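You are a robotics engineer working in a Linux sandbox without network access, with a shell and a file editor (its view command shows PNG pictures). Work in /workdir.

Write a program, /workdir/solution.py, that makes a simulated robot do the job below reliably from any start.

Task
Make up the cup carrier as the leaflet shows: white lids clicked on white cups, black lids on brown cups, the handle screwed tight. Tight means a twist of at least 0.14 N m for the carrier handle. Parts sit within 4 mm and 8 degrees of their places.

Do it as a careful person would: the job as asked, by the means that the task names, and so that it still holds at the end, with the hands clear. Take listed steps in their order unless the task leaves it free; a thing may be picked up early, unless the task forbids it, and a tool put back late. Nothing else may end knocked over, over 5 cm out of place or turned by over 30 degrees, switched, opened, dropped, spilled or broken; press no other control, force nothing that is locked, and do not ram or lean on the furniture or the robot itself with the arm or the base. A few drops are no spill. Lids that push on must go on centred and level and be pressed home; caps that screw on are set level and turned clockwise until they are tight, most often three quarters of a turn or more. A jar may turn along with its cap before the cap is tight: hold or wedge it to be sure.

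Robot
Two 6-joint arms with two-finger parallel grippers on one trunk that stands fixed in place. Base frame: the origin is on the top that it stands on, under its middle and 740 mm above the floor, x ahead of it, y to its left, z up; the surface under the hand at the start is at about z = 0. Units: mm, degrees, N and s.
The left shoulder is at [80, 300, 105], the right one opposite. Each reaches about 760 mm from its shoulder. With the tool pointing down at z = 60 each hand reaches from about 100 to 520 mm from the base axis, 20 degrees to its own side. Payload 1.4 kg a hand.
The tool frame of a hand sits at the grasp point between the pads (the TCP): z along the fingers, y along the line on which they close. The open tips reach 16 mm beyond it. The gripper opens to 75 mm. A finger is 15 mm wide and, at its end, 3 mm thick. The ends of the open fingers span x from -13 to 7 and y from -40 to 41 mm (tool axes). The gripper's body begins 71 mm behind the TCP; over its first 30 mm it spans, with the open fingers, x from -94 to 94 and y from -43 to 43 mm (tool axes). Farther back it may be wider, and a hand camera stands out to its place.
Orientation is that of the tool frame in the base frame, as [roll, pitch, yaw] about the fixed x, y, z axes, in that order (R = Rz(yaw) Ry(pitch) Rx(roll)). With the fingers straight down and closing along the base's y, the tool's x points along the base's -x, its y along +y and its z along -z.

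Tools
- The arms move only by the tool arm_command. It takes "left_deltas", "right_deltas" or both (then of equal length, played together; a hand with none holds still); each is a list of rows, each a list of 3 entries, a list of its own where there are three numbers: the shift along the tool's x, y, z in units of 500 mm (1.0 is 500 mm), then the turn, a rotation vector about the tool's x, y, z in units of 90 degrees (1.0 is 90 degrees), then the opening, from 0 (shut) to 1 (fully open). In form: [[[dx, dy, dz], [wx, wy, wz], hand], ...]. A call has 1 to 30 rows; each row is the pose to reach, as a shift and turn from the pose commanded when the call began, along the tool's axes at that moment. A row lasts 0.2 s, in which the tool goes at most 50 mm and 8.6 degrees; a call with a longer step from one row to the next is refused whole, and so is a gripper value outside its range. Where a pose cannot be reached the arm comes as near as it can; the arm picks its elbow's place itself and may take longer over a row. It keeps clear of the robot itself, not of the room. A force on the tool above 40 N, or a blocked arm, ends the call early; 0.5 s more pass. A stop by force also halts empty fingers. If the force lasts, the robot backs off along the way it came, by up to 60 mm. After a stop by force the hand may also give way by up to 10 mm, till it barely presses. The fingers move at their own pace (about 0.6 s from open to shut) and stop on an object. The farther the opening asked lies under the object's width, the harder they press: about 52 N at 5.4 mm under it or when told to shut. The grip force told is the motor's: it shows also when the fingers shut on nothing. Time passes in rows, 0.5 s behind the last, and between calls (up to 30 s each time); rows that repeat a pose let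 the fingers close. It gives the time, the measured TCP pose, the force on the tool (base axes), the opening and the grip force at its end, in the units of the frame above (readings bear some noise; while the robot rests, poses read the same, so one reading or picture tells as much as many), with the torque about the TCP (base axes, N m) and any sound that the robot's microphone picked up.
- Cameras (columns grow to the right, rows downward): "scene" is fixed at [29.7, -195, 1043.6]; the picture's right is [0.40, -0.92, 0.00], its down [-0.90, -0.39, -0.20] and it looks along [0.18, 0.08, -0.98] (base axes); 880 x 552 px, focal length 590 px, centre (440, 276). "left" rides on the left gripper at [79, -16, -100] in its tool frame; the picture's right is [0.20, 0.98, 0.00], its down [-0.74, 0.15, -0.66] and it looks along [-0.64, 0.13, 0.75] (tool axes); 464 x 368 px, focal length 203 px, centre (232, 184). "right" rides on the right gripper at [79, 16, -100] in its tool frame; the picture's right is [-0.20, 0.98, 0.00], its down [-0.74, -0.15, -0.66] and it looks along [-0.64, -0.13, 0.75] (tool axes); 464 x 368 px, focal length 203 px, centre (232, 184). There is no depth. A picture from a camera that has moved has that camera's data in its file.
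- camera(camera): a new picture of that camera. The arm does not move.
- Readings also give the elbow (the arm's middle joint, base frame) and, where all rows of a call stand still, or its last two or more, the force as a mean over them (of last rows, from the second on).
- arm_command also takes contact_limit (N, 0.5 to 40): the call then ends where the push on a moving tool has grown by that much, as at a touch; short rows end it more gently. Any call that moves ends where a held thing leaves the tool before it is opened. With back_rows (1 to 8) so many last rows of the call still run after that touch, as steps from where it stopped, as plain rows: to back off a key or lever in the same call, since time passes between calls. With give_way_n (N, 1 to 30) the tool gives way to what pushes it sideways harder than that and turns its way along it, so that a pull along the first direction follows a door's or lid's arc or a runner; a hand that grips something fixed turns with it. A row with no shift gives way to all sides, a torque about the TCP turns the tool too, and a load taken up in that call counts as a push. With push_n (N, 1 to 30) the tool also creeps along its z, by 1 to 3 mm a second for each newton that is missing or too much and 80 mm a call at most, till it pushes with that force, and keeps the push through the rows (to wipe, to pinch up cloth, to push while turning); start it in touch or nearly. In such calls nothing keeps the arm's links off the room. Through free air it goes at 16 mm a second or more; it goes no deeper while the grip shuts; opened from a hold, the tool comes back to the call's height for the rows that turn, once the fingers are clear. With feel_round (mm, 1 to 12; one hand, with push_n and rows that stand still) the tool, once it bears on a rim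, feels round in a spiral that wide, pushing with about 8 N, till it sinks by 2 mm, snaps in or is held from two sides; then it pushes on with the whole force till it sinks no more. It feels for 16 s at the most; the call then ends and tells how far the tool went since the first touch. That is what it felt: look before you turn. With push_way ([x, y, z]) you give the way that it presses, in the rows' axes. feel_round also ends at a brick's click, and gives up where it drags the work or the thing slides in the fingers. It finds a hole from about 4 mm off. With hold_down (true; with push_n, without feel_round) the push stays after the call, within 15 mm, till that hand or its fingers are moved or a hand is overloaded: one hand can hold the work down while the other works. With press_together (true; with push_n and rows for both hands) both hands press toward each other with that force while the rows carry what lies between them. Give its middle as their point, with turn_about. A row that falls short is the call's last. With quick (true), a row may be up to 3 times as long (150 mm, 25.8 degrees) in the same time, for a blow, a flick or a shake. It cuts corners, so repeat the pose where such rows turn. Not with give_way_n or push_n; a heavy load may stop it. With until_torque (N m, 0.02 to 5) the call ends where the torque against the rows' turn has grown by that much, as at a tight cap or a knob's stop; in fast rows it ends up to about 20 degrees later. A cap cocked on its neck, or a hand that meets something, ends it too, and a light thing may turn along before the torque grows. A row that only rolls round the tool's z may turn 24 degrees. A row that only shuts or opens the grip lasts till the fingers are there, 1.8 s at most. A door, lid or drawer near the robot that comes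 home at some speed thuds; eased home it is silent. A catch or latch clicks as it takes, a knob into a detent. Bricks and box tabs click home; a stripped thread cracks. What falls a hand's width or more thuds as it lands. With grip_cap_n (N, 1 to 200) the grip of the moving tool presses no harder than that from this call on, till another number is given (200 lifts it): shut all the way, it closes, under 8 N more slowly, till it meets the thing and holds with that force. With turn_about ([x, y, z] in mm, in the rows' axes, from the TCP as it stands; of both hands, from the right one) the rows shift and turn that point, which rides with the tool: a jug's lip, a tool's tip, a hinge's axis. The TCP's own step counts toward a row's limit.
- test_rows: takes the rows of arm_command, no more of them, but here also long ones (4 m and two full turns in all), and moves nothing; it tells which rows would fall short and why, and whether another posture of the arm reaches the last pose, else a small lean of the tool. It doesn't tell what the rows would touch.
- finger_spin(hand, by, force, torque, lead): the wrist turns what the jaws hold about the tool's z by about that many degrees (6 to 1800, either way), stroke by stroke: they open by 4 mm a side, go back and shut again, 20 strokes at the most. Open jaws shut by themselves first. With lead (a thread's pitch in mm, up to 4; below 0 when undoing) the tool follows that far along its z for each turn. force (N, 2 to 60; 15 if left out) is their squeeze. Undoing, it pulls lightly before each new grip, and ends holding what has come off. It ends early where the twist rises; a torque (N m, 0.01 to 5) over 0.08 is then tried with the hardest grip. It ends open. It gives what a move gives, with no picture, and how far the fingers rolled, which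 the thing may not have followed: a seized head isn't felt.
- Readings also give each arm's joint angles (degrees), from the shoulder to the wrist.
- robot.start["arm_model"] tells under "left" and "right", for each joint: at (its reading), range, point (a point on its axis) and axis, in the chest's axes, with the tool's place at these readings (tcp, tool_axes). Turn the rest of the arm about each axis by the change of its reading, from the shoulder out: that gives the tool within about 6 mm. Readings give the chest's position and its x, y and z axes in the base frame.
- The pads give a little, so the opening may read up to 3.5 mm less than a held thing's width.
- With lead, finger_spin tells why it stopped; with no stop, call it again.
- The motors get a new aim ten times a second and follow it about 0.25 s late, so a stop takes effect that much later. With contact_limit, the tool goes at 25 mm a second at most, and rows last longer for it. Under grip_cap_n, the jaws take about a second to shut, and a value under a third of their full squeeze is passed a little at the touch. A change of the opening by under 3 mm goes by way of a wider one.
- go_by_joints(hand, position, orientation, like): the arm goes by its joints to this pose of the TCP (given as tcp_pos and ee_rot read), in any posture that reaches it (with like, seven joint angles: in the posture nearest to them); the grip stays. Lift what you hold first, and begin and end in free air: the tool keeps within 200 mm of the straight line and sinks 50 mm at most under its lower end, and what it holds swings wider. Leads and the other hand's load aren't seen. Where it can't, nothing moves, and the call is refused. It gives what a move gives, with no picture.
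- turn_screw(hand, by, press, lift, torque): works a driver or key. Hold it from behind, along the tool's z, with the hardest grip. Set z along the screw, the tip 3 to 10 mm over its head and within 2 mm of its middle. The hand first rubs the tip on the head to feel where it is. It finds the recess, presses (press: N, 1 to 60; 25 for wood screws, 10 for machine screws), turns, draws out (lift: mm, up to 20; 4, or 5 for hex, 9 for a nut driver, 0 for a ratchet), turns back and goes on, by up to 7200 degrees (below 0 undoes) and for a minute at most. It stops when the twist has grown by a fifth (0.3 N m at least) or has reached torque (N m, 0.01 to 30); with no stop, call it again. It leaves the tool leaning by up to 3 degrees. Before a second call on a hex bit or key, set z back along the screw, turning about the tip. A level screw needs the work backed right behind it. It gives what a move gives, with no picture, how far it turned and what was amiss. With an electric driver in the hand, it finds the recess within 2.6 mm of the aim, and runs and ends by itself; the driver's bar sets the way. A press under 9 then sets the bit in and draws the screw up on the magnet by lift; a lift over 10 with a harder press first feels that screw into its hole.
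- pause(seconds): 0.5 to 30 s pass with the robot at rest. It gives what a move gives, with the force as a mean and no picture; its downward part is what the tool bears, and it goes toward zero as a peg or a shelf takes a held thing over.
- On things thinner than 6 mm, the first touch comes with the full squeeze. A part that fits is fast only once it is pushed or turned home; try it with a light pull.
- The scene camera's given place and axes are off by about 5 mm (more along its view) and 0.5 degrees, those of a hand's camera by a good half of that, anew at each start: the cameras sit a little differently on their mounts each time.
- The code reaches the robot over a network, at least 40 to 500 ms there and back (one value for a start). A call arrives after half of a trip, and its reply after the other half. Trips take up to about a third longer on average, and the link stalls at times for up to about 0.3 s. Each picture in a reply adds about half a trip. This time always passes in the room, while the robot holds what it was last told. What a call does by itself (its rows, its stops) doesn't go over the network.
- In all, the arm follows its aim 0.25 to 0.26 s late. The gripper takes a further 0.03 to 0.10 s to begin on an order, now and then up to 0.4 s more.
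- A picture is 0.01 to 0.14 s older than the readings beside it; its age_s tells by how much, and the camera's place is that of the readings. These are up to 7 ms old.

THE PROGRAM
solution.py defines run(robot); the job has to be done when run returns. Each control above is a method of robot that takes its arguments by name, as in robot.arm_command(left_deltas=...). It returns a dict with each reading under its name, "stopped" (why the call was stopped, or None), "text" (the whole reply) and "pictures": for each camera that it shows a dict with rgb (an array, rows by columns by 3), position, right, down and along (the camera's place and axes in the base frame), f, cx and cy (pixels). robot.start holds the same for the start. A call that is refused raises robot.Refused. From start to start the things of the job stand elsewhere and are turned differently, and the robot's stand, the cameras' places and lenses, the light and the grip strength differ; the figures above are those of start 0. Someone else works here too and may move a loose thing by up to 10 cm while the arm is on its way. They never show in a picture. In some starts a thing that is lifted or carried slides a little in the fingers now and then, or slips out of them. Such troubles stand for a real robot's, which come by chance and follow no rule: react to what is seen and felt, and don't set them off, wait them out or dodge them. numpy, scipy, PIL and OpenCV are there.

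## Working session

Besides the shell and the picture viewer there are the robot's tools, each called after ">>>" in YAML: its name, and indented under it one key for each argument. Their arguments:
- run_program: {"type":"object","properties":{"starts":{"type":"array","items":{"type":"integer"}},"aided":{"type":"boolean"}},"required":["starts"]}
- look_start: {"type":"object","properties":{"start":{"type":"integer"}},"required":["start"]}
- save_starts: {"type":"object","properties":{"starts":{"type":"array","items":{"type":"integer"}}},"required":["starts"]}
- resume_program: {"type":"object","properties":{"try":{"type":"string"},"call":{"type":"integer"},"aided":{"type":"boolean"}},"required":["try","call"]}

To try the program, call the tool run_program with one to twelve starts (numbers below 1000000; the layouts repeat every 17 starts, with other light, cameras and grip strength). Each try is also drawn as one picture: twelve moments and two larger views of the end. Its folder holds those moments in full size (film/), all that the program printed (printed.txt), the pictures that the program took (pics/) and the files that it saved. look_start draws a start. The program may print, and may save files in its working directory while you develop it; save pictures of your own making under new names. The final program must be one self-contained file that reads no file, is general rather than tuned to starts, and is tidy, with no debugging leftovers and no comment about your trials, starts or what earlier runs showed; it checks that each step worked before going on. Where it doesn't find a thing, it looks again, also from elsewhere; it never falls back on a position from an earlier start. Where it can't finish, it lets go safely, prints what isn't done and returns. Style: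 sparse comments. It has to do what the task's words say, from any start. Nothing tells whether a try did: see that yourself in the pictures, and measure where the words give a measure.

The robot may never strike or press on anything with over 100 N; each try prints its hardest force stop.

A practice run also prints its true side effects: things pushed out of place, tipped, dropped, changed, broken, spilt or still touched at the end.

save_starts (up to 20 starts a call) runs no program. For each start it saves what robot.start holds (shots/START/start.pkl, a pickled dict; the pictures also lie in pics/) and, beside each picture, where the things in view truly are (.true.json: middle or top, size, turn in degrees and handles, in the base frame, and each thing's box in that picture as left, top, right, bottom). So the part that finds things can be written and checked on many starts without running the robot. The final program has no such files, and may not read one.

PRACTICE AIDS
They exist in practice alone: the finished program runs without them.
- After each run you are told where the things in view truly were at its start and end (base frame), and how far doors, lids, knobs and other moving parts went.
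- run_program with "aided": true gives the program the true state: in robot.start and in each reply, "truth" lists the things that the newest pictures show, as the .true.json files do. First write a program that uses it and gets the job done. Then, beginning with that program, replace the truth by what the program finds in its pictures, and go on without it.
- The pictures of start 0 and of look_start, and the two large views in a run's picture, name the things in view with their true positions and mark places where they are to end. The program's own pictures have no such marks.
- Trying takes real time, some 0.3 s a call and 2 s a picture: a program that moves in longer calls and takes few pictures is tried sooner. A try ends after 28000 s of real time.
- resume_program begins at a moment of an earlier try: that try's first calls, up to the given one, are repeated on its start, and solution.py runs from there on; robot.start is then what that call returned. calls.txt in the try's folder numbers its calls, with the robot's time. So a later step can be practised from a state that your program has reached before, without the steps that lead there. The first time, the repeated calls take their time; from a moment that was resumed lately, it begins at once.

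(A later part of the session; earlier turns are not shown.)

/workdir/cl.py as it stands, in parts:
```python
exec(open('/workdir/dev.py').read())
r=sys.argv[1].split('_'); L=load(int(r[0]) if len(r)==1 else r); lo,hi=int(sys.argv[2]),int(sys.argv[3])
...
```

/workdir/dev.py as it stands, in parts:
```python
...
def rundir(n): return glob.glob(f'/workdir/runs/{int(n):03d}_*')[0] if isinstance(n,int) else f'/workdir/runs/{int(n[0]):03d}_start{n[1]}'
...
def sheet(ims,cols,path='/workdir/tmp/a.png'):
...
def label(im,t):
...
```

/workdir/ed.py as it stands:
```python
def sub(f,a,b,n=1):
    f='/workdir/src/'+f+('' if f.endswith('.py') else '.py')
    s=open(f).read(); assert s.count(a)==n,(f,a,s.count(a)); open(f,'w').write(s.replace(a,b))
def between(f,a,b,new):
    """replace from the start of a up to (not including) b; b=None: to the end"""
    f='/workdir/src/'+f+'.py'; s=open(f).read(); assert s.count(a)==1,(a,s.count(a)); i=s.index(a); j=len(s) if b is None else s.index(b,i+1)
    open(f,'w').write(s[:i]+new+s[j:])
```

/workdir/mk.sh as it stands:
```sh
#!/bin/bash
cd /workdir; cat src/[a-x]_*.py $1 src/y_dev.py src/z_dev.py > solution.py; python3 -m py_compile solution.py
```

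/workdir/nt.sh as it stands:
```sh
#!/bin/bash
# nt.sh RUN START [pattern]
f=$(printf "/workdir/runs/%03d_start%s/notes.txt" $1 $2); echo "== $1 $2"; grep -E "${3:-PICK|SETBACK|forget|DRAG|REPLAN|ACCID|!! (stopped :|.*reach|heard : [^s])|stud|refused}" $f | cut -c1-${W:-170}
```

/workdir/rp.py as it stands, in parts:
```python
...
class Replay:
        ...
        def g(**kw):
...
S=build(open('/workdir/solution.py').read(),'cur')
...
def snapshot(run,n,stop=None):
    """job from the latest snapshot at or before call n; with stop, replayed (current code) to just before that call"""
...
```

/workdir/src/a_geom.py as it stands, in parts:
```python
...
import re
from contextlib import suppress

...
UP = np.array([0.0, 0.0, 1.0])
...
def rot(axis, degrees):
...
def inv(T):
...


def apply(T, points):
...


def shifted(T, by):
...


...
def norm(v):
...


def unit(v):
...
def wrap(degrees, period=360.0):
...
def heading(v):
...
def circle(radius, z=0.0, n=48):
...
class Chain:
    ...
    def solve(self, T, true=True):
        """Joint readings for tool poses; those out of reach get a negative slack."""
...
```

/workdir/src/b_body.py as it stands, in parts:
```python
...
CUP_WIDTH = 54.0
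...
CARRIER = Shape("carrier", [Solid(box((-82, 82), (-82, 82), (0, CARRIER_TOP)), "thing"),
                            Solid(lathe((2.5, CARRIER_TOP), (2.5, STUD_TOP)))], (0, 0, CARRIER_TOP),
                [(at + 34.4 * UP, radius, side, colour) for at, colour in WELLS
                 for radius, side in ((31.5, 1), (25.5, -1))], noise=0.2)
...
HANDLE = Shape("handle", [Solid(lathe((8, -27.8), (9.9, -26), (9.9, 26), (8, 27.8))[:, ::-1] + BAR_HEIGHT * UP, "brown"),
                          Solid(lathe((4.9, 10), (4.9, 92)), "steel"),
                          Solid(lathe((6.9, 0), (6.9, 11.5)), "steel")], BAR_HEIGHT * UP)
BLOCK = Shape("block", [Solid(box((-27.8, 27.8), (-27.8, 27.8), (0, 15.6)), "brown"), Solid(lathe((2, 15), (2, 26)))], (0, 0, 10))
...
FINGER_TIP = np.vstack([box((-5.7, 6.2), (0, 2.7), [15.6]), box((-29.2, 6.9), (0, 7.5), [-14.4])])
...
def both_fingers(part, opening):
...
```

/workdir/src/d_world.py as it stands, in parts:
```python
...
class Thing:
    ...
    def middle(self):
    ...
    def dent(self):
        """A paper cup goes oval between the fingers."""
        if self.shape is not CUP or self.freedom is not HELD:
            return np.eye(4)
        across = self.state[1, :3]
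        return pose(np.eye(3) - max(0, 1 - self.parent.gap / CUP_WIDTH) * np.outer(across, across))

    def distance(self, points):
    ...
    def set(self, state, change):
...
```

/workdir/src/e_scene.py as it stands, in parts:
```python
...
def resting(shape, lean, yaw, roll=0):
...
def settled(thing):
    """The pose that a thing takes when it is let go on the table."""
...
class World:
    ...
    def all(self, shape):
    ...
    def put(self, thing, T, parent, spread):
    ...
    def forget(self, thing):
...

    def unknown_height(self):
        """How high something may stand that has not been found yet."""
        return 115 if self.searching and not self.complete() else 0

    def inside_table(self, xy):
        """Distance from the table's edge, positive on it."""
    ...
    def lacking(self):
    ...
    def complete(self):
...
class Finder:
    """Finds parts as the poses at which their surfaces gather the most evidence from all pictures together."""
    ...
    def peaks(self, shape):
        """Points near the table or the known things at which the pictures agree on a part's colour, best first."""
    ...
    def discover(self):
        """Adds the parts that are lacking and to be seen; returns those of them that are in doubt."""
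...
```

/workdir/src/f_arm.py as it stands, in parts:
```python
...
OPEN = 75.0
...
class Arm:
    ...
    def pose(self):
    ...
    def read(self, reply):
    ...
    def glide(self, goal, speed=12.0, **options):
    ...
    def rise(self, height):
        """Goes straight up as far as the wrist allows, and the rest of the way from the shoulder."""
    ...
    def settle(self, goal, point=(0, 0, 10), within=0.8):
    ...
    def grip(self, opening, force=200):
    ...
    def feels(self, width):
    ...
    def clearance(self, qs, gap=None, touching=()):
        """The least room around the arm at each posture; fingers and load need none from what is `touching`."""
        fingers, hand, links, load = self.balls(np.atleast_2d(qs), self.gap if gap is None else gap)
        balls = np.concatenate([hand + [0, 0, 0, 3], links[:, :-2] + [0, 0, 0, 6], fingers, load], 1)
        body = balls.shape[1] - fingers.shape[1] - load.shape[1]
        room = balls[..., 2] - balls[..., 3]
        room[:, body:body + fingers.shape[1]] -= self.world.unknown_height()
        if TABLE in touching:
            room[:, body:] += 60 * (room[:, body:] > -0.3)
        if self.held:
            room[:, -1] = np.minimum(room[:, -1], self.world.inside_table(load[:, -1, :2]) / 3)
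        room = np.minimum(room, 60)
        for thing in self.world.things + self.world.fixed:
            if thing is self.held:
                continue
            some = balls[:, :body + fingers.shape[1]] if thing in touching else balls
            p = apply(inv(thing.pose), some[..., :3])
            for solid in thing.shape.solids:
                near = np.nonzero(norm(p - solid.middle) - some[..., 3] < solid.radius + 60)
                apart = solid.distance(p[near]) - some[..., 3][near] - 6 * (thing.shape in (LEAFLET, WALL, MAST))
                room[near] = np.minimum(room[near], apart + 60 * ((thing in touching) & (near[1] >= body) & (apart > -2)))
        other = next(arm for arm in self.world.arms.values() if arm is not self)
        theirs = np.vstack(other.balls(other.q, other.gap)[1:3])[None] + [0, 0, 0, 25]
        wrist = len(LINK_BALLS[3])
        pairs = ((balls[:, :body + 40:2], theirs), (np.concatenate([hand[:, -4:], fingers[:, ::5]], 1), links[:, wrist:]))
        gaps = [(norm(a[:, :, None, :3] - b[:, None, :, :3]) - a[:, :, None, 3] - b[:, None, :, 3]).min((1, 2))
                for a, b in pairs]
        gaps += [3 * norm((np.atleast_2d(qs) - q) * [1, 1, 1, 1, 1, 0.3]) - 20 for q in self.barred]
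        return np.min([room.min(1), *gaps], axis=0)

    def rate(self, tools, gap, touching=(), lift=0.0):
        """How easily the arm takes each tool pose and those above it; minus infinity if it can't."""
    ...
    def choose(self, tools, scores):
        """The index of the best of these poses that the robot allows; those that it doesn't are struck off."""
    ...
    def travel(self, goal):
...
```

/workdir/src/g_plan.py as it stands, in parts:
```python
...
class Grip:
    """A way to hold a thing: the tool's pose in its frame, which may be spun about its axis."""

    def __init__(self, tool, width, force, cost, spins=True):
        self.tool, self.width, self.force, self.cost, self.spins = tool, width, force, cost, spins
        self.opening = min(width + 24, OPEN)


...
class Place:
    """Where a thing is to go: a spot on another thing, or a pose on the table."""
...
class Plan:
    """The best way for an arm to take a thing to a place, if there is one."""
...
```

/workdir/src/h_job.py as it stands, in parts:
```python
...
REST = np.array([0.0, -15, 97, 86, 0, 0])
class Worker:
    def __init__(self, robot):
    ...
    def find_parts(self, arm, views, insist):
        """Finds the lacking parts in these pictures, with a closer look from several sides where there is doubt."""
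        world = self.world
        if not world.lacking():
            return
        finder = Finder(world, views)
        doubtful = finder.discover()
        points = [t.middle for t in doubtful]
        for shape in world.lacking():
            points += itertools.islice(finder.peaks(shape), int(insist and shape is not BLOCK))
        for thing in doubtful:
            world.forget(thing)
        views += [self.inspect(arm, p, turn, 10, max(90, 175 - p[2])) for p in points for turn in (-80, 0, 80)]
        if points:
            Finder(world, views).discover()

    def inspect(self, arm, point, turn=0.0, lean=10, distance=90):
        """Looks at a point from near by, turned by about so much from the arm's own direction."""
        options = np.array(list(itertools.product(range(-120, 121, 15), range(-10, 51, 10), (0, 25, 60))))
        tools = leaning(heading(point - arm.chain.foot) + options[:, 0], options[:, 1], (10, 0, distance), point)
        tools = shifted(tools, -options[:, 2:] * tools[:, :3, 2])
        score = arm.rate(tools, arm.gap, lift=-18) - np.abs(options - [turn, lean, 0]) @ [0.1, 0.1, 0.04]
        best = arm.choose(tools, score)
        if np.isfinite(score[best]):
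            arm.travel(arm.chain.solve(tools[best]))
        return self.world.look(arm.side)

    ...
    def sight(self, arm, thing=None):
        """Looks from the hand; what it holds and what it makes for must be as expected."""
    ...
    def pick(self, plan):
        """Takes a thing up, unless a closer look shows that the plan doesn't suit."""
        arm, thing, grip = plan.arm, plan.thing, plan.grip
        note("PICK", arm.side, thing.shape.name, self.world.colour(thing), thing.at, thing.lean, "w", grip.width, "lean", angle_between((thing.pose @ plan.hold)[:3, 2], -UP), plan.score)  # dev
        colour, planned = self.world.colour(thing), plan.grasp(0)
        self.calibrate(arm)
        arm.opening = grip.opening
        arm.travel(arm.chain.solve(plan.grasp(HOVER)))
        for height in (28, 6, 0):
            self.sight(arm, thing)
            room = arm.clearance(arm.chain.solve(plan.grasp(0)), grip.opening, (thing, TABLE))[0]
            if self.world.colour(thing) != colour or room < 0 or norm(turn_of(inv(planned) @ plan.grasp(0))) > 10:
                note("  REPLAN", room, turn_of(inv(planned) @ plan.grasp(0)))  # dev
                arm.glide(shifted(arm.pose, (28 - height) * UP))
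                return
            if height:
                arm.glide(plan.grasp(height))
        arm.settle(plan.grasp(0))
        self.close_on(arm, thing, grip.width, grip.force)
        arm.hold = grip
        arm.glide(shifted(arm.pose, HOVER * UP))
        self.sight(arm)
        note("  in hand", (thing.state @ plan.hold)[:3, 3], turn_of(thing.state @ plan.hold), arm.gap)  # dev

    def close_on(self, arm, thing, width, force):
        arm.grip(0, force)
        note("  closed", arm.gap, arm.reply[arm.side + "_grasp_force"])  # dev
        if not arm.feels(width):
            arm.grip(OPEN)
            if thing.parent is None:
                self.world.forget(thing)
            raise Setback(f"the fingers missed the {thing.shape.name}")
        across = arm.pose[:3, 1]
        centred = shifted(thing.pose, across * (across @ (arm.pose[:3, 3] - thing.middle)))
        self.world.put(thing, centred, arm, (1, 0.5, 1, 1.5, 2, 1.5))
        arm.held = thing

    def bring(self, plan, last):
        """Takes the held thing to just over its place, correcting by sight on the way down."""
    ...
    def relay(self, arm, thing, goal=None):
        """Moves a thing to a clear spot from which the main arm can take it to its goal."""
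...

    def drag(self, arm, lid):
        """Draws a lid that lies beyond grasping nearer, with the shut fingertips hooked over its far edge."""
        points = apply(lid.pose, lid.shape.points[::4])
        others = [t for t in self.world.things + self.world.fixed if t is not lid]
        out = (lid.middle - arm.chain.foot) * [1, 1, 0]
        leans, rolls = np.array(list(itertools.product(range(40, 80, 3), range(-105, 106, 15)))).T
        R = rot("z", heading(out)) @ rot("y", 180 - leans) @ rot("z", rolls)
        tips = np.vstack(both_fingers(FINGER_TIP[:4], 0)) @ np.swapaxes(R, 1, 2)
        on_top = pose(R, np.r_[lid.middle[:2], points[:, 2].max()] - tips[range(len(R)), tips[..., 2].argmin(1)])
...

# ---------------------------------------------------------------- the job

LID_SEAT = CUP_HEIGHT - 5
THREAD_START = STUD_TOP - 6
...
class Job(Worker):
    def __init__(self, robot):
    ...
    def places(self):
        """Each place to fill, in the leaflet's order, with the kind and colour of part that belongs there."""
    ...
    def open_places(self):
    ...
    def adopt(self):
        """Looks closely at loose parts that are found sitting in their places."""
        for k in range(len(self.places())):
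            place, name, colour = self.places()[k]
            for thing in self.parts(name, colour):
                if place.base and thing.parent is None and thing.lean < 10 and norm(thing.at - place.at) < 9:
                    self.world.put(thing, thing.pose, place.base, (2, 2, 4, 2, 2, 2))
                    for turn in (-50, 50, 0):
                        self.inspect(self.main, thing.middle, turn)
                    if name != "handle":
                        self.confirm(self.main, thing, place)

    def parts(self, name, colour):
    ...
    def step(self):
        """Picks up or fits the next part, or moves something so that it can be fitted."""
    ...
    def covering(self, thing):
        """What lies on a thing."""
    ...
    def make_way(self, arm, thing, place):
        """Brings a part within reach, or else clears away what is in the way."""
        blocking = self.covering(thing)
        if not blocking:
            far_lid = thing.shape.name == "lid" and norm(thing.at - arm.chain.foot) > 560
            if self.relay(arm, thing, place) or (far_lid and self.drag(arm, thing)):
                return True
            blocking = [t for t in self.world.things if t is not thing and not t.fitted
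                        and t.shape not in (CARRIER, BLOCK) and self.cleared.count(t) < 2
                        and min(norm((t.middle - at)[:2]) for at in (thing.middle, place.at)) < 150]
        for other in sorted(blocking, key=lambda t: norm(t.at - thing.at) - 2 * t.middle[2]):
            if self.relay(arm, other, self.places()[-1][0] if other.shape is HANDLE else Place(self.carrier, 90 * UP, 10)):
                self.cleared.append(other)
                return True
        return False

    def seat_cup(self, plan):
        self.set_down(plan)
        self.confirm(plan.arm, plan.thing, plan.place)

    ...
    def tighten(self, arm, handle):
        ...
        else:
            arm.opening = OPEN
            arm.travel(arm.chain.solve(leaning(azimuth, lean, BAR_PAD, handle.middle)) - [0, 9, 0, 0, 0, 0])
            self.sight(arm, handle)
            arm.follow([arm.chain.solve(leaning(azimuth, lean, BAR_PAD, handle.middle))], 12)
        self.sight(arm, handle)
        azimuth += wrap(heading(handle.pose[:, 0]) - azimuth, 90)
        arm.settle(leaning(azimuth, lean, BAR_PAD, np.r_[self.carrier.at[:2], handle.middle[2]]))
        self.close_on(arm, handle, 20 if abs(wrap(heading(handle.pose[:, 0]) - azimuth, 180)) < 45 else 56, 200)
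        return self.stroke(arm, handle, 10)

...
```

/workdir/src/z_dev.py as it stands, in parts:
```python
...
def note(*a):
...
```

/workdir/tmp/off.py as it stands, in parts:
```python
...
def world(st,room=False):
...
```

```bash
cd /workdir; for s in 0 1 2 7; do W=150 ./nt.sh 21 $s "PICK|SETBACK|REPLAN|ACCID|closed|in hand" | grep -v "^\[.*\]   \(closed\|in hand\)" | uniq -f1 | head -32; done
```

```text
== 21 0
[24] PICK right cup white [110.4 -65.3   0. ] 0.08 w 54.0 lean 10.07 -6.91
[50] ACCIDENT cup [ 237.8 -127.6  159.2] 38.15
[51] SETBACK test drop []
[82] SETBACK there is no way to take the cup []
[108] PICK right cup white [ 260.7 -103.5   35.9] 52.35 w 54.0 lean 62.35 -10.33
[149] PICK right cup white [425.  -88.4  -0. ] 0.05 w 54.0 lean 20.03 -7.32
[178] PICK right cup tan [345.2 -13.6  -0.2] 0.18 w 54.0 lean 15.12 -7.26
[210] PICK right cup tan [46.8 90.  -0.2] 0.09 w 54.0 lean 9.98 -13.83
[243] PICK right lid white [ 291.3 -406.3   -0.3] 0.18 w 60 lean 10.16 -6.9
[263] ACCIDENT lid [ 277.1 -240.2  107.4] 11.76
[264] SETBACK test drop []
[283] PICK right lid white [ 483.8 -457.4   -0.1] 0.33 w 60 lean 20.32 -7.69
[311] PICK right lid black [ 426.7 -261.1   -0.1] 0.13 w 60 lean 29.89 -15.23
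[345] PICK right lid black [ 419.5 -280.1    0. ] 0.01 w 60 lean 10.01 -13.48
[377] SETBACK there is no way to take the lid []
== 21 1
[27] PICK right cup white [ 203.9 -112.6    0.1] 0.04 w 54.0 lean 10.0 -6.3
[72] PICK right cup white [286.6 -27.6  -0. ] 0.04 w 54.0 lean 15.01 -6.26
[85] ACCIDENT cup [ 312.7 -128.4  119.3] 35.17
[86] SETBACK test drop []
[115] SETBACK there is no way to take the cup []
== 21 2
[33] PICK right cup white [ 68.6 -79.6   0. ] 0.08 w 54.0 lean 15.07 -9.5
[81] PICK right cup white [ 31.2 105.   -0. ] 0.04 w 54.0 lean 10.02 -8.76
[91] SETBACK something is in the right hand's way []
[116] PICK right cup white [ 34.8 104.1   0.1] 0.12 w 54.0 lean 9.9 -10.03
[135] ACCIDENT cup [126.9 -14.7 126.4] 13.08
[136] SETBACK test drop []
[192] PICK right cup white [194.9 124.9  19.9] 82.02 w 43 lean 15.0 -47.01
[203] SETBACK a cup is not where it was [('cup', 'missed', 1)]
[222] SETBACK there is no way to take the cup [('cup', 'missed', -5)]
[237] SETBACK there is no way to take the cup [('cup', 'missed', -10)]
[252] SETBACK there is no way to take the cup [('cup', 'missed', -15)]
[267] SETBACK there is no way to take the cup [('cup', 'missed', -20)]
[282] SETBACK there is no way to take the cup [('cup', 'missed', -25)]
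[297] SETBACK there is no way to take the cup [('cup', 'missed', -30)]
[312] SETBACK there is no way to take the cup [('cup', 'missed', -35)]
[327] SETBACK there is no way to take the cup [('cup', 'missed', -40)]
[342] SETBACK there is no way to take the cup [('cup', 'missed', -45)]
[357] SETBACK there is no way to take the cup [('cup', 'missed', -50)]
== 21 7
[81] PICK left cup white [164.3 166.8   0.1] 0.1 w 54.0 lean 10.08 -6.37
[119] PICK left cup white [708.9 260.7  -0. ] 0.05 w 54.0 lean 55.0 -16.7
[152] PICK left cup tan [386.6 397.3  -0.1] 0.08 w 54.0 lean 19.98 -7.87
[167] ACCIDENT cup [408.8 212.6 110.6] 44.48
[168] SETBACK test drop []
[235] PICK left cup tan [544.2 246.6  -0.2] 0.11 w 54.0 lean 25.08 -8.46
[266] SETBACK a cup is missing []
[290] PICK left cup tan [520.7 380.4  19.9] 82.0 w 43 lean 15.0 -42.04
[303] SETBACK a cup is not where it was [('cup', 'missed', 1)]
[328] SETBACK there is no way to take the cup [('cup', 'missed', -5)]
[351] SETBACK there is no way to take the cup [('cup', 'missed', -10)]
[377] SETBACK there is no way to take the cup [('cup', 'missed', -15)]
[400] SETBACK there is no way to take the cup [('cup', 'missed', -20)]
[425] SETBACK there is no way to take the cup [('cup', 'missed', -25)]
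[440] SETBACK the left arm stopped: stopped in row 13 (left hand): the held thing left the tool; the commanded pose is now the measured one [('cup', '
[508] PICK left cup tan [ 50.7 150.3  -0. ] 0.01 w 54.0 lean 10.01 -11.33
[511] SETBACK a cup is not where it was [('cup', 'missed', 1)]
[574] PICK left lid black [255.3  32.4  -0.2] 0.1 w 60 lean 9.95 -25.66
[610] PICK left lid black [241.   20.1   0. ] 0.01 w 60 lean 5.0 -17.75
[640] SETBACK there is no way to take the cup []
```

```bash
cd /workdir; cat ov.py; ./nt.sh 21 2 "." | sed -n '/^\[13[0-9]\]/,/^\[22[0-9]\]/p' | cut -c1-130 | tail -22; python3 cl.py 21_2 85 92; K=.6 python3 ov.py 21_2 197 199 201 203
```

```text
import sys
exec(open('/workdir/dev.py').read())
r=sys.argv[1].split('_'); d=rundir(int(r[0]) if len(r)==1 else r)
fs=sorted(glob.glob(d+'/ov*.jpg'));ns=[int(f[-8:-4]) for f in fs]
if len(sys.argv)==2: print(ns);sys.exit()
k=float(os.environ.get('K',.6));pick=[]
for a in sys.argv[2:]:
    if '-' in a: lo,hi=map(int,a.split('-'));pick+=[n for n in ns if lo<=n<=hi]
    else: pick.append(min(ns,key=lambda n:abs(n-int(a))))
ims=[]
for n in pick:
    im=cv2.imread(fs[ns.index(n)])[...,::-1]
    if im.shape[0]==736: im=im[:540][::-1,::-1]
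    ims.append(label(cv2.resize(np.ascontiguousarray(im),None,fx=k,fy=k,interpolation=cv2.INTER_AREA),n))
sheet(ims,max(1,int(1700/(928*k))))
[131]   in hand [0.5 0.  0.4] [-0.2 -1.1 -0.3] 49.7
[135] ACCIDENT cup [126.9 -14.7 126.4] 13.08
[136] SETBACK test drop []
[137]   forget cup [116.4 -15.8  93.5]
[156]   forget cup [131.2 -23.   -0.2]
[156]   found cup [167.4  -0.7  32. ] 0 True 0.66 mmm
[156]   found cup [167.4  -2.7  32. ] 0 True 0.65 mmm
[156]   found cup [166.2  -3.6  32. ] 0 True 0.66 mmm
[156]   found cup [219.2 139.3  32. ] 0 True 0.69 mm
[156]   found cup [170.5  -0.9  24.4] 82 True 0.92 sssss
[156]   found cup [221.7 140.6  24.7] 87 False 0.82 ss
[156]   forget cup [194.5 123.7  23.3]
[164]   found cup [218.1 137.8  32. ] 0 True 0.66 mmmmm
[164]   found cup [217.8 137.2  32. ] 0 True 0.66 mmmmm
[164]   found cup [222.2 141.   24.4] 82 True 0.85 sssss
[192] PICK right cup white [194.9 124.9  19.9] 82.02 w 43 lean 15.0 -47.01
[201]   closed 43.7 1.7
[203] SETBACK a cup is not where it was [('cup', 'missed', 1)]
[222] SETBACK there is no way to take the cup [('cup', 'missed', -5)]
86 r arm 6 75.0 {} 176.8 [34.3, 112.4, 96.2] gap 75.0 0.1 F [-0.07, 0.1, 0.46] -0.01  
88 r arm 6 75.0 {} 178.7 [35.8, 112.3, 72.0] gap 75.0 0.1 F [-0.29, -0.12, 0.28] 0.05  
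90 r arm 4 75.0 {} 180.3 [34.9, 111.2, 66.4] gap 75.0 0.1 F [-0.05, 0.35, 0.23] -0.01  
91 r arm 4 75.0 {} 181.7 [35.6, 116.5, 70.5] gap 75.0 0.0 F [-0.23, -1.76, -0.59] 0.05  
92 r arm 8 75.0 {} 183.9 [36.0, 114.4, 107.4] gap 75.0 0.0 F [0.15, -1.67, -1.04] 0.01  
```

View /workdir/tmp/a.png

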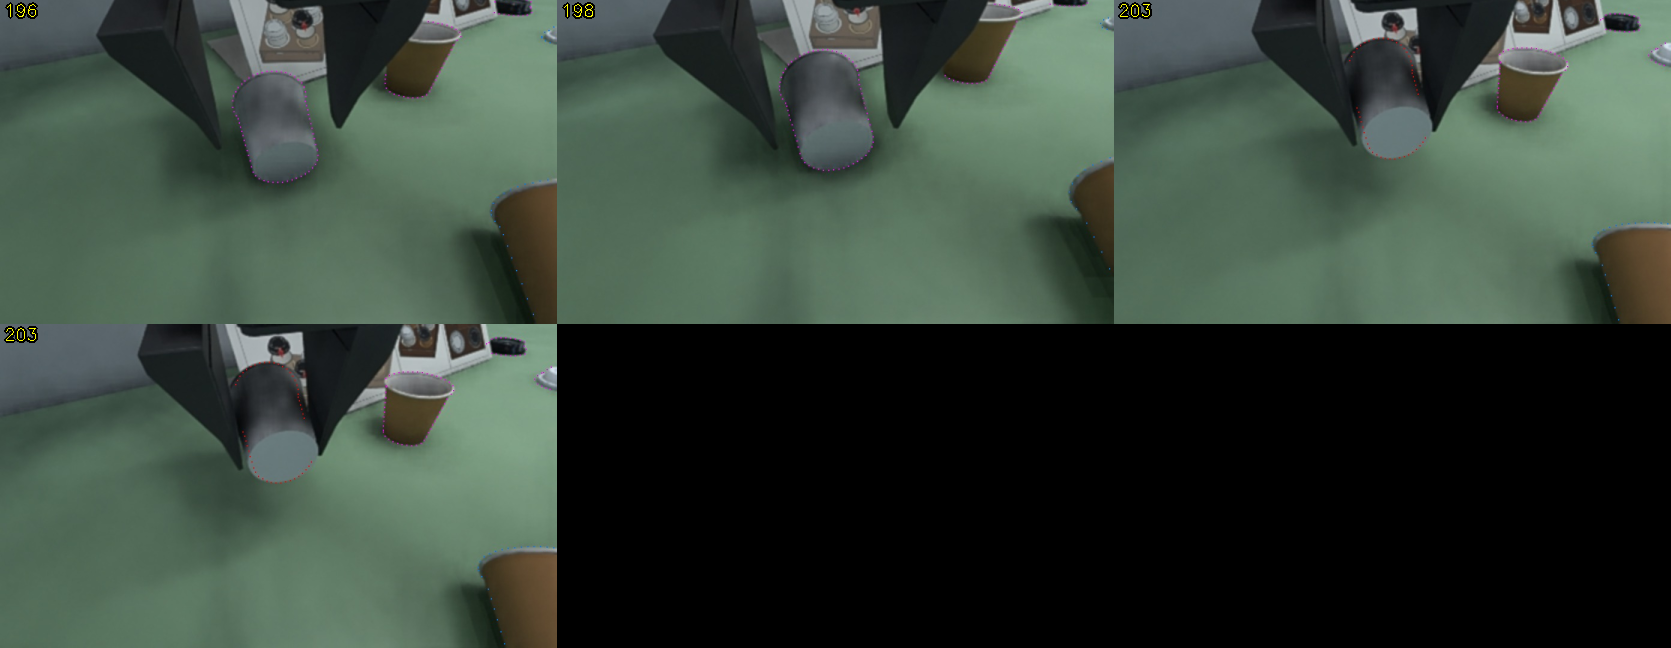

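```bash
cd /workdir; cat tmp/t2.py; python3 - <<'E'
exec(open('/workdir/dev.py').read())
ims=[]
for run,ns in (((21,0),(80,371,373)),((21,1),(110,112,114)),((21,7),(648,650,652))):
    d=rundir(run); fs=sorted(glob.glob(d+'/ov*.jpg'));N=[int(f[-8:-4]) for f in fs]
    for n in ns:
        n=min(N,key=lambda m:abs(m-n)); im=cv2.imread(fs[N.index(n)])[...,::-1]
        if im.shape[0]==736: im=im[:540][::-1,::-1]
        ims.append(label(cv2.resize(np.ascontiguousarray(im),(557,324),interpolation=cv2.INTER_AREA),n))
sheet(ims,3)
E
./nt.sh 21 1 "found|forget" | sed -n '/^\[10[0-9]\]/,/^\[12[0-9]\]/p' | cut -c1-130 | tail -22;
```

```text
exec(open('/workdir/rp.py').read())
import time
def fake(s,p): print('  ->',p.arm.side,p.thing.shape.name,'w',p.grip.width,'lean',round(angle_between((p.thing.pose@p.hold)[:3,2],-UP)),'hold',p.hold[:3,3],'to',p.place.at,round(angle_between(p.facing[:3,2],-UP)),'att',round(angle_between(p.goal[:3,2],UP)),round(p.score,1))
Job.set_down=Job.pick=Job.seat_cup=Job.click_lid=Job.set_handle=fake; Job.make_room_for=lambda s,a:None
def tryit(j):
    t=time.time()
    try: j.step()
    except Setback as e: print('  ',e)
    print('   t',round(time.time()-t))
def up(j):
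    for t in j.world.things:
        if not hasattr(t,'fitted'): t.fitted=t in j.fitted; t.alarms=0
    return j
if __name__=='__main__':
  for a in sys.argv[1:]:
    r,s,n=map(int,a.split('_')); print(a); tryit(up(snapshot((r,s),n)))
[106]   found cup [ 327.  -164.3   32. ] 0 True 0.78 mmsm
[106]   found cup [ 319.8 -147.9   32. ] 0 True 0.76 smmm
[106]   found cup [ 315.3 -149.2   32. ] 0 True 0.77 msmm
[106]   found cup [ 319.9 -146.6   32. ] 0 True 0.76 smmm
[106]   found cup [ 316.6 -157.6   53.3] 66 False 0.78 sssss
[106]   forget cup [ 318.2 -128.3   40.4]
[113]   found cup [ 327.7 -159.1   32. ] 0 True 0.74 mmmmmmmm
[113]   found cup [ 329.1 -164.8   32. ] 0 True 0.73 mmsmmmm
[113]   found cup [ 328.8 -164.7   32. ] 0 True 0.73 mmsmmmm
[113]   found cup [ 326.1 -160.2   32. ] 0 True 0.72 mmmmmmmm
[113]   found cup [ 335.4 -152.9   38.2] 99 False 0.72 sssssms
[113]   found cup [ 335.4 -152.9   38.2] 99 False 0.72 sssssms
```

View /workdir/tmp/a.png

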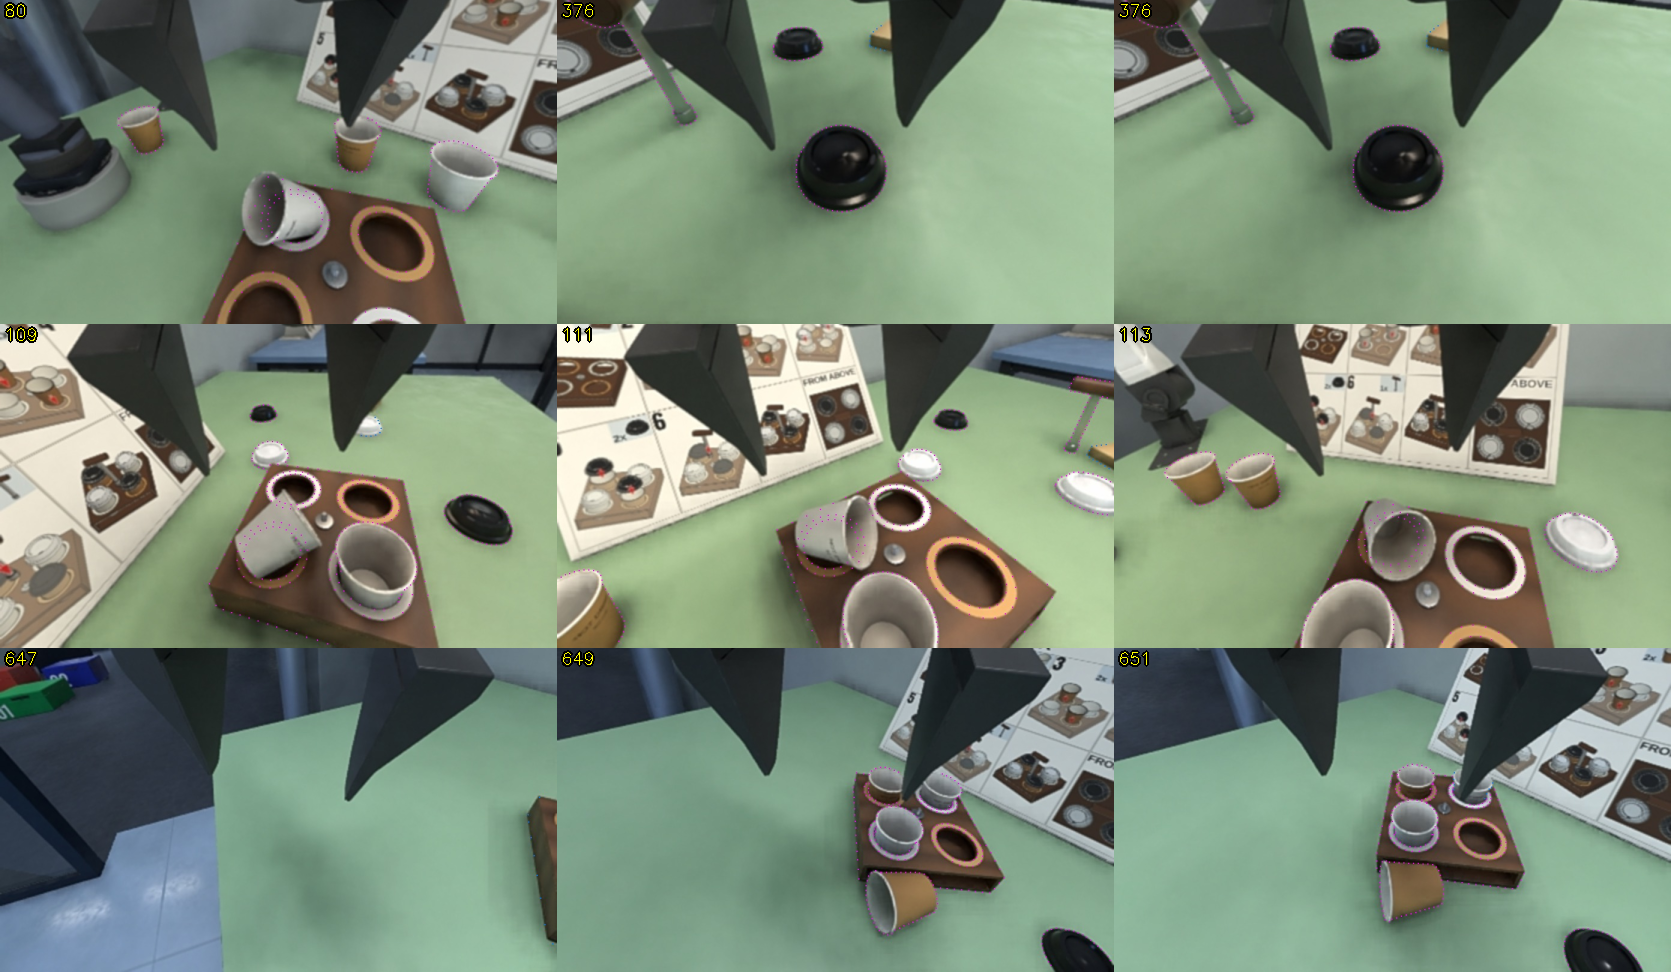

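```bash
cd /workdir; python3 - <<'E'
from ed import *
sub('d_world','self.parent.gap / CUP_WIDTH','self.parent.gap / self.parent.hold.width')
sub('h_job','''        self.close_on(arm, thing, grip.width, grip.force)
        arm.hold = grip
''','''        self.close_on(arm, thing, grip)
''')
sub('h_job','''    def close_on(self, arm, thing, width, force):
        arm.grip(0, force)
''','''    def close_on(self, arm, thing, grip):
        arm.grip(0, grip.force)
''')
sub('h_job','if not arm.feels(width):','if not arm.feels(grip.width):')
sub('h_job','''        arm.held = thing
''','''        arm.held, arm.hold = thing, grip
''')
sub('h_job','''        self.close_on(arm, handle, 20 if abs(wrap(heading(handle.pose[:, 0]) - azimuth, 180)) < 45 else 56, 200)
''','''        width = 20 if abs(wrap(heading(handle.pose[:, 0]) - azimuth, 180)) < 45 else 56
        self.close_on(arm, handle, Grip(inv(handle.pose) @ arm.pose, width, 200))
''')
sub('g_plan','def __init__(self, tool, width, force, cost, spins=True):','def __init__(self, tool, width, force, cost=0.0, spins=True):')
sub('f_arm','''            room[:, body:] += 60 * (room[:, body:] > -0.3)
''','''            room[:, body:] += 60 * (room[:, body:] > -0.3)
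            room[:, body + fingers.shape[1]:] = 60
''')
between('h_job','''        finder = Finder(world, views)
''','''    def inspect''','''        finder = Finder(world, views)
        count = len(views)
        for thing in finder.discover():
            verdicts = []
            for view in self.circle_round(arm, thing.middle):
                views.append(view)
                verdicts.append(thing.verdict)
            if "seen" not in verdicts or set(verdicts) - {"seen", "hidden"}:
                world.forget(thing)
        for shape in set(world.lacking()) - {BLOCK} if insist else ():
            for point in itertools.islice(finder.peaks(shape), 1):
                views += self.circle_round(arm, point)
        if len(views) > count and not world.complete():
            Finder(world, views).discover()

    def circle_round(self, arm, point):
        return (self.inspect(arm, point, turn, 10, max(90, 175 - point[2])) for turn in (-80, 0, 80))

''')
sub('h_job','''                    for turn in (-50, 50, 0):
                        self.inspect(self.main, thing.middle, turn)
''','''                    list(self.circle_round(self.main, thing.middle))
''')
between('h_job','''    def drag(self, arm, lid):''','''

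# ---------------------------------------------------------------- the job''','''    def ways_out(self, arm, thing):
        """Shifts over the table that leave a thing freer or in easier reach, the best first."""
        points = apply(thing.pose, thing.shape.body)
        ways = np.vstack([0 * UP] + [circle(length, n=24) for length in (40, 60, 80)])
        swept = points + (ways[:, None] * np.array([[0.25], [0.5], [0.75], [1.25], [1]]))[:, :, None]
        room = np.array([t.distance(swept).min(-1) for t in self.world.things + self.world.fixed if t is not thing]
                        + [self.world.inside_table(swept[..., :2]).min(-1)])
        free = (room.min(-1) >= np.minimum(room[:, :1, 0] - 0.5, 12)).all(0)
        worth = 0.3 * np.minimum(room[..., -1].min(0), 45) - 0.03 * norm(ways)
        worth -= np.maximum(np.abs(norm(thing.middle + ways - arm.chain.foot) - 380) - 160, 0)
        return [ways[k] for k in np.argsort(-worth) if free[k] and worth[k] > worth[0]]

    def shove(self, arm, thing):
        """Pushes what can't be grasped where it lies with the shut fingertips; a far lid is hooked over its edge."""
        points = apply(thing.pose, thing.shape.body)
        out = thing.middle - arm.chain.foot
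        far = thing.shape.name == "lid" and norm(out) > 560
        leans, rolls = np.array(list(itertools.product(range(40, 80, 3) if far else range(-20, 45, 8), range(-105, 106, 15)))).T
        R = rot("z", heading(out)) @ rot("y", 180 - leans) @ rot("z", rolls)
        tips = np.vstack(both_fingers(FINGER_TIP[:4], 0)) @ np.swapaxes(R, 1, 2)
        height = points[:, 2].max() if far else points[:, 2].min() + np.ptp(points[:, 2]) / 3 + 2
        central = pose(R, np.r_[thing.middle[:2], height] - tips[range(len(R)), tips[..., 2].argmin(1)])
        hooks = ((31, 26, 0) if thing.lean < 90 else [0]) if far else [None]
        for hook, way in itertools.product(hooks, self.ways_out(arm, thing)):
            behind = ((thing.middle - points) @ unit(way)).max() + 12
            tools = shifted(central, -(hook if far else behind) * unit(way))
            stroke = way + 8 * unit(way) * (not far)
            score = arm.rate(tools, 0, (thing,), 30) - np.abs(leans) / 3
            self.world.things.remove(thing)
            score += sum(arm.rate(shifted(tools, share * stroke), 0, lift=30) for share in (0.5, 1))
            self.world.things.append(thing)
            best = arm.choose(tools, score)
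            if np.isfinite(score[best]):
                touch = shifted(tools[best], -thing.middle)
                note("DRAG", thing.shape.name, thing.at, way, hook, leans[best], rolls[best])  # dev
                arm.grip(0, 15)
                arm.travel(arm.chain.solve(shifted(touch, thing.middle + 30 * UP)))
                for above in (12, 4):
                    self.sight(arm, thing)
                    arm.settle(shifted(touch, thing.middle + above * UP), within=1.5)
                for share in (0, 1):
                    arm.glide(shifted(touch, thing.middle - 2 * UP + share * stroke), 5, free=False, push=1.5 * far)
                self.world.put(thing, shifted(settled(thing), way), None, (12, 12, 0.15, 0.15, 0.15, 15))
                arm.rise(40 if far else 70)
                arm.grip(OPEN)
                self.sight(arm, thing)
                note("  dragged to", thing.at)  # dev
                return True
        return False
''')
sub('h_job','''            far_lid = thing.shape.name == "lid" and norm(thing.at - arm.chain.foot) > 560
            if self.relay(arm, thing, place) or (far_lid and self.drag(arm, thing)):
''','''            if self.relay(arm, thing, place) or self.shove(arm, thing):
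''')
E
./mk.sh; grep -n "DRAG" runs/01[5789]_*/notes.txt | head; grep -h "PICK" runs/018_*/notes.txt runs/019_start{12,6,28,23}/notes.txt | awk '{print $4}' | sort | uniq -c;  for f in runs/01[5789]_* runs/020*; do echo -n "$(basename $f):$(grep -c PICK $f/notes.txt) "; done
```

```text
runs/015_start3/notes.txt:51:[262] DRAG [ 679.  -572.    -0.1] [-100.7   44.2    0. ] 60 50
runs/015_start3/notes.txt:55:[292] DRAG [ 678.4 -571.2   -0. ] [-100.7   44.2    0. ] 60 50
runs/015_start6/notes.txt:57:[275] DRAG [ 584.7 -509.5    4.4] [-94.1  57.    0. ] 50 25
runs/015_start6/notes.txt:61:[305] DRAG [ 581.1 -516.3   -1.2] [-93.5  57.9   0. ] 50 25
runs/015_start6/notes.txt:65:[334] DRAG [ 577.4 -521.3    6.5] [-93.   58.8   0. ] 50 25
runs/015_start6/notes.txt:69:[362] DRAG [ 573.6 -526.7    5.9] [-92.5  59.6   0. ] 50 25
runs/015_start6/notes.txt:73:[391] DRAG [ 573.  -527.2    5.6] [-92.4  59.7   0. ] 50 25
runs/015_start6/notes.txt:77:[419] DRAG [ 572.6 -527.3    5.6] [-92.4  59.7   0. ] 50 25
runs/015_start6/notes.txt:81:[447] DRAG [ 572.2 -527.8    5.7] [-92.3  59.8   0. ] 50 25
runs/018_start3/notes.txt:51:[249] DRAG [ 678.4 -571.8   -0.1] [-73.2  32.2   0. ] 31 58 60
     65 cup
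     27 handle
     63 lid
015_start1:9 015_start11:10 015_start2:11 015_start3:9 015_start6:8 015_start7:12 017_start11:9 017_start13:6 017_start4:3 017_start5:10 017_start6:8 017_start7:11 018_start10:10 018_start11:14 018_start12:0 018_start13:10 018_start14:9 018_start15:9 018_start16:9 018_start3:9 018_start4:9 018_start6:10 018_start8:10 018_start9:11 019_start11:17 019_start12:9 019_start23:11 019_start28:15 019_start6:10 020_start11:11 020_start13:10 020_start5:10 020_start6:10 
```

```bash
cd /workdir; python3 - <<'E'
from ed import *
sub('a_geom','from contextlib import suppress','from contextlib import contextmanager, suppress')
sub('e_scene','''    def unknown_height(self):''','''    @contextmanager
    def without(self, thing):
        things, self.things = self.things, [t for t in self.things if t is not thing]
        yield
        self.things = things

    def unknown_height(self):''')
sub('h_job','''            self.world.things.remove(thing)
            score += sum(arm.rate(shifted(tools, share * stroke), 0, lift=30) for share in (0.5, 1))
            self.world.things.append(thing)
''','''            with self.world.without(thing):
                score += sum(arm.rate(shifted(tools, share * stroke), 0, lift=30) for share in (0.5, 1))
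''')
between('h_job','''        blocking = self.covering(thing)
''','''    def seat_cup''','''        if self.covering(thing):
            return any(self.clear_away(arm, t) for t in self.covering(thing))
        if self.relay(arm, thing, place):
            return True
        near = sorted((t for t in self.world.things if t is not thing and not t.fitted
                       and t.shape not in (CARRIER, BLOCK) and self.cleared.count(t) < 2
                       and min(norm((t.middle - at)[:2]) for at in (thing.middle, place.at)) < 150),
                      key=lambda t: norm(t.at - thing.at) - 2 * t.middle[2])
        for other in near:
            with self.world.without(other):
                helps = Plan(arm, thing, place)
            if helps and self.clear_away(arm, other):
                return True
        return self.shove(arm, thing) or any(self.clear_away(arm, t) for t in near if t not in self.cleared)

    def clear_away(self, arm, thing):
        self.cleared.append(thing)
        goal = self.places()[-1][0] if thing.shape is HANDLE else Place(self.carrier, 90 * UP, 10)
        return self.relay(arm, thing, goal) or (thing.lean > 10 and self.relay(arm, thing))

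''')
E
./mk.sh
cat > tmp/t7.py <<'E'
exec(open('/workdir/rp.py').read())
import time
out=io.StringIO(); S._OUT=out
def follow(s,path,*a,**k): s.q=np.array(path[-1]); s.aim=s.q
Arm.follow=follow; Arm.anchor=lambda s:None; Arm.feels=lambda s,w:True
def grip(s,o,f=0): s.opening=s.gap=min(o,75)
Arm.grip=grip
_co=Worker.close_on
def co(s,arm,t,g): _co(s,arm,t,g); arm.gap=g.width
Worker.close_on=co
_tr=Arm.travel
def trv(s,g):
    if not s.held: s.gap=s.opening
    _tr(s,g)
Arm.travel=trv
Worker.sight=lambda *a:None; Worker.calibrate=lambda *a:None
class Done(Exception): pass
def fin(s,p): s.bring(p,8); raise Done
Job.seat_cup=Job.click_lid=Job.set_handle=fin
def stage(run,n_open):
    for f in sorted(glob.glob(rundir(run)+'/step*.pkl')):
        j=snapshot(run,int(f[-8:-4]))
        if len(j.open_places())==n_open and not j.main.held: j.cleared=[]; return j
RUNS=[(21,8),(21,9),(20,5),(20,13),(20,6),(19,12),(20,11),(21,7),(21,0)]
def case(seed):
    rng=np.random.default_rng(seed); j=None
    kind=['cup','lid','handle'][seed%3]
    while j is None:
        run=RUNS[rng.integers(len(RUNS))]; j=stage(run,{'cup':rng.integers(6,10),'lid':rng.integers(2,6),'handle':1}[kind])
    place,name,col=j.open_places()[0]; t=j.parts(name,col)[0]; c=j.carrier; w=j.world
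    mode=['side','side','free','top'][seed//3%4]
    for _ in range(500):
        lean={'cup':rng.choice([82,82,82,180]),'lid':rng.choice([0,180]) if mode=='side' else 180,'handle':88}[kind]
        if mode=='top': lean={'cup':rng.uniform(30,95),'lid':rng.choice([rng.uniform(0,30),rng.uniform(30,90)]),'handle':rng.uniform(60,95)}[kind]
        T=resting(t.shape,lean,rng.uniform(0,360)); T=shifted(T,-apply(T,t.shape.middle*(.6 if kind=='handle' else 1))*[1,1,0])
        d=rot('z',rng.normal(0,50))@unit((t.at-c.at)*[1,1,0])
        room=lambda T,ts:min(o.distance(apply(T,t.shape.body)).min() for o in ts if o is not t)
        if mode=='top':
            T=shifted(T,c.at+d*rng.uniform(0,65)+120*UP)
            while room(T,w.things)>0 and T[2,3]>0: T=shifted(T,-UP)
            break
        T=shifted(T,c.at+d*90)
        while room(T,[c])<0: T=shifted(T,d)
        T=shifted(T,d*(rng.uniform(0,8) if mode=='side' else rng.uniform(20,200)))
        if room(T,w.things+w.fixed)>=0 and w.inside_table(T[:2,3])>30: break
    w.put(t,T,None,(1,)*6); j.main.q=S.REST.copy()
    return j,t,(seed,run,kind,mode,int(lean),(t.middle-j.main.chain.foot).round().tolist())
def go(seed):
    j,t,info=case(seed); t0=time.time(); out.seek(0); out.truncate(); res='LOOP'
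    for k in range(7):
        try: j.step()
        except Done: res='ok'; break
        except Setback as e: res='FAIL '+str(e); break
    acts=['D' if 'DRAG' in l else l.split()[2][0]+':'+l.split()[3][0]+l.split(' w ')[1].split()[0][:2] for l in out.getvalue().split('\n') if 'PICK' in l or 'DRAG' in l]
    print(*info,res,*acts,'t%d'%(time.time()-t0),flush=True)
if __name__=='__main__':
    for a in sys.argv[1:]: go(int(a))
E
export OMP_NUM_THREADS=1 OPENBLAS_NUM_THREADS=1; timeout 570 sh -c 'seq 0 35 | xargs -P2 -n3 python3 tmp/t7.py'
```

```text
6 (20, 6) cup free 82 [340.0, 250.0, 25.0] ok r:c54 r:c54 t10
0 (21, 7) cup side 82 [450.0, -166.0, 25.0] ok l:c54 D l:c54 l:c54 t64
1 (20, 6) lid side 0 [228.0, 128.0, 7.0] ok r:l60 t0
2 (20, 5) handle side 88 [282.0, 142.0, 11.0] ok r:h10 t2
9 (20, 13) cup top 69 [236.0, 68.0, 63.0] ok r:c54 t0
10 (20, 11) lid top 4 [329.0, 78.0, 82.0] ok r:l60 t0
11 (21, 9) handle top 62 [303.0, 111.0, 127.0] ok r:h20 t1
12 (19, 12) cup side 180 [261.0, 18.0, 25.0] ok r:c54 t2
13 (21, 0) lid side 0 [320.0, 103.0, 8.0] ok r:l60 t0
14 (21, 9) handle side 88 [285.0, 23.0, 11.0] ok r:h10 t1
7 (21, 0) lid free 180 [372.0, -100.0, 10.0] FAIL there is no way to take the lid r:l60 t186
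8 (20, 11) handle free 88 [309.0, -211.0, 11.0] ok r:h56 t1
18 (21, 0) cup free 82 [206.0, 366.0, 25.0] ok r:c54 t2
19 (19, 12) lid free 180 [464.0, 24.0, 10.0] ok r:l60 t1
15 (21, 0) cup side 180 [291.0, 222.0, 26.0] ok r:c43 r:c54 t52
16 (20, 6) lid side 180 [128.0, 115.0, 10.0] ok r:l60 t1
20 (20, 6) handle free 88 [334.0, -116.0, 11.0] ok r:h56 t3
17 (20, 11) handle side 88 [143.0, 74.0, 11.0] ok r:h20 r:h56 t21
21 (20, 5) cup top 76 [244.0, 67.0, 60.0] ok r:c54 t0
24 (20, 13) cup side 82 [244.0, 172.0, 25.0] ok r:c54 t1
22 (20, 11) lid top 19 [300.0, 68.0, 72.0] ok r:l60 t0
25 (20, 6) lid side 0 [324.0, 107.0, 7.0] ok r:l60 t0
23 (21, 8) handle top 67 [358.0, 104.0, 112.0] ok r:h56 t1
27 (21, 8) cup side 82 [307.0, -2.0, 25.0] ok r:c43 r:c54 t14
26 (20, 5) handle side 88 [316.0, -58.0, 11.0] ok r:h10 t1
30 (21, 8) cup free 82 [16.0, 146.0, 25.0] ok r:c43 r:c54 t11
31 (20, 6) lid free 180 [236.0, -244.0, 10.0] ok r:l60 t1
32 (19, 12) handle free 88 [14.0, 206.0, 11.0] ok r:h20 t1
33 (21, 7) cup top 89 [302.0, -154.0, 90.0] ok l:c54 t0
28 (19, 12) lid side 180 [438.0, 159.0, 10.0] FAIL there is no way to take the lid D t107
34 (21, 8) lid top 19 [303.0, 67.0, 69.0] ok r:l60 t0Traceback (most recent call last):
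  File "/workdir/tmp/t7.py", line 57, in <module>
    for a in sys.argv[1:]: go(int(a))
                           ~~^^^^^^^^
  File "/workdir/tmp/t7.py", line 49, in go
    j,t,info=case(seed); t0=time.time(); out.seek(0); out.truncate(); res='LOOP'
             ~~~~^^^^^^
  File "/workdir/tmp/t7.py", line 30, in case
    place,name,col=j.open_places()[0]; t=j.parts(name,col)[0]; c=j.carrier; w=j.world
                                         ~~~~~~~~~~~~~~~~~^^^
IndexError: list index out of range
```

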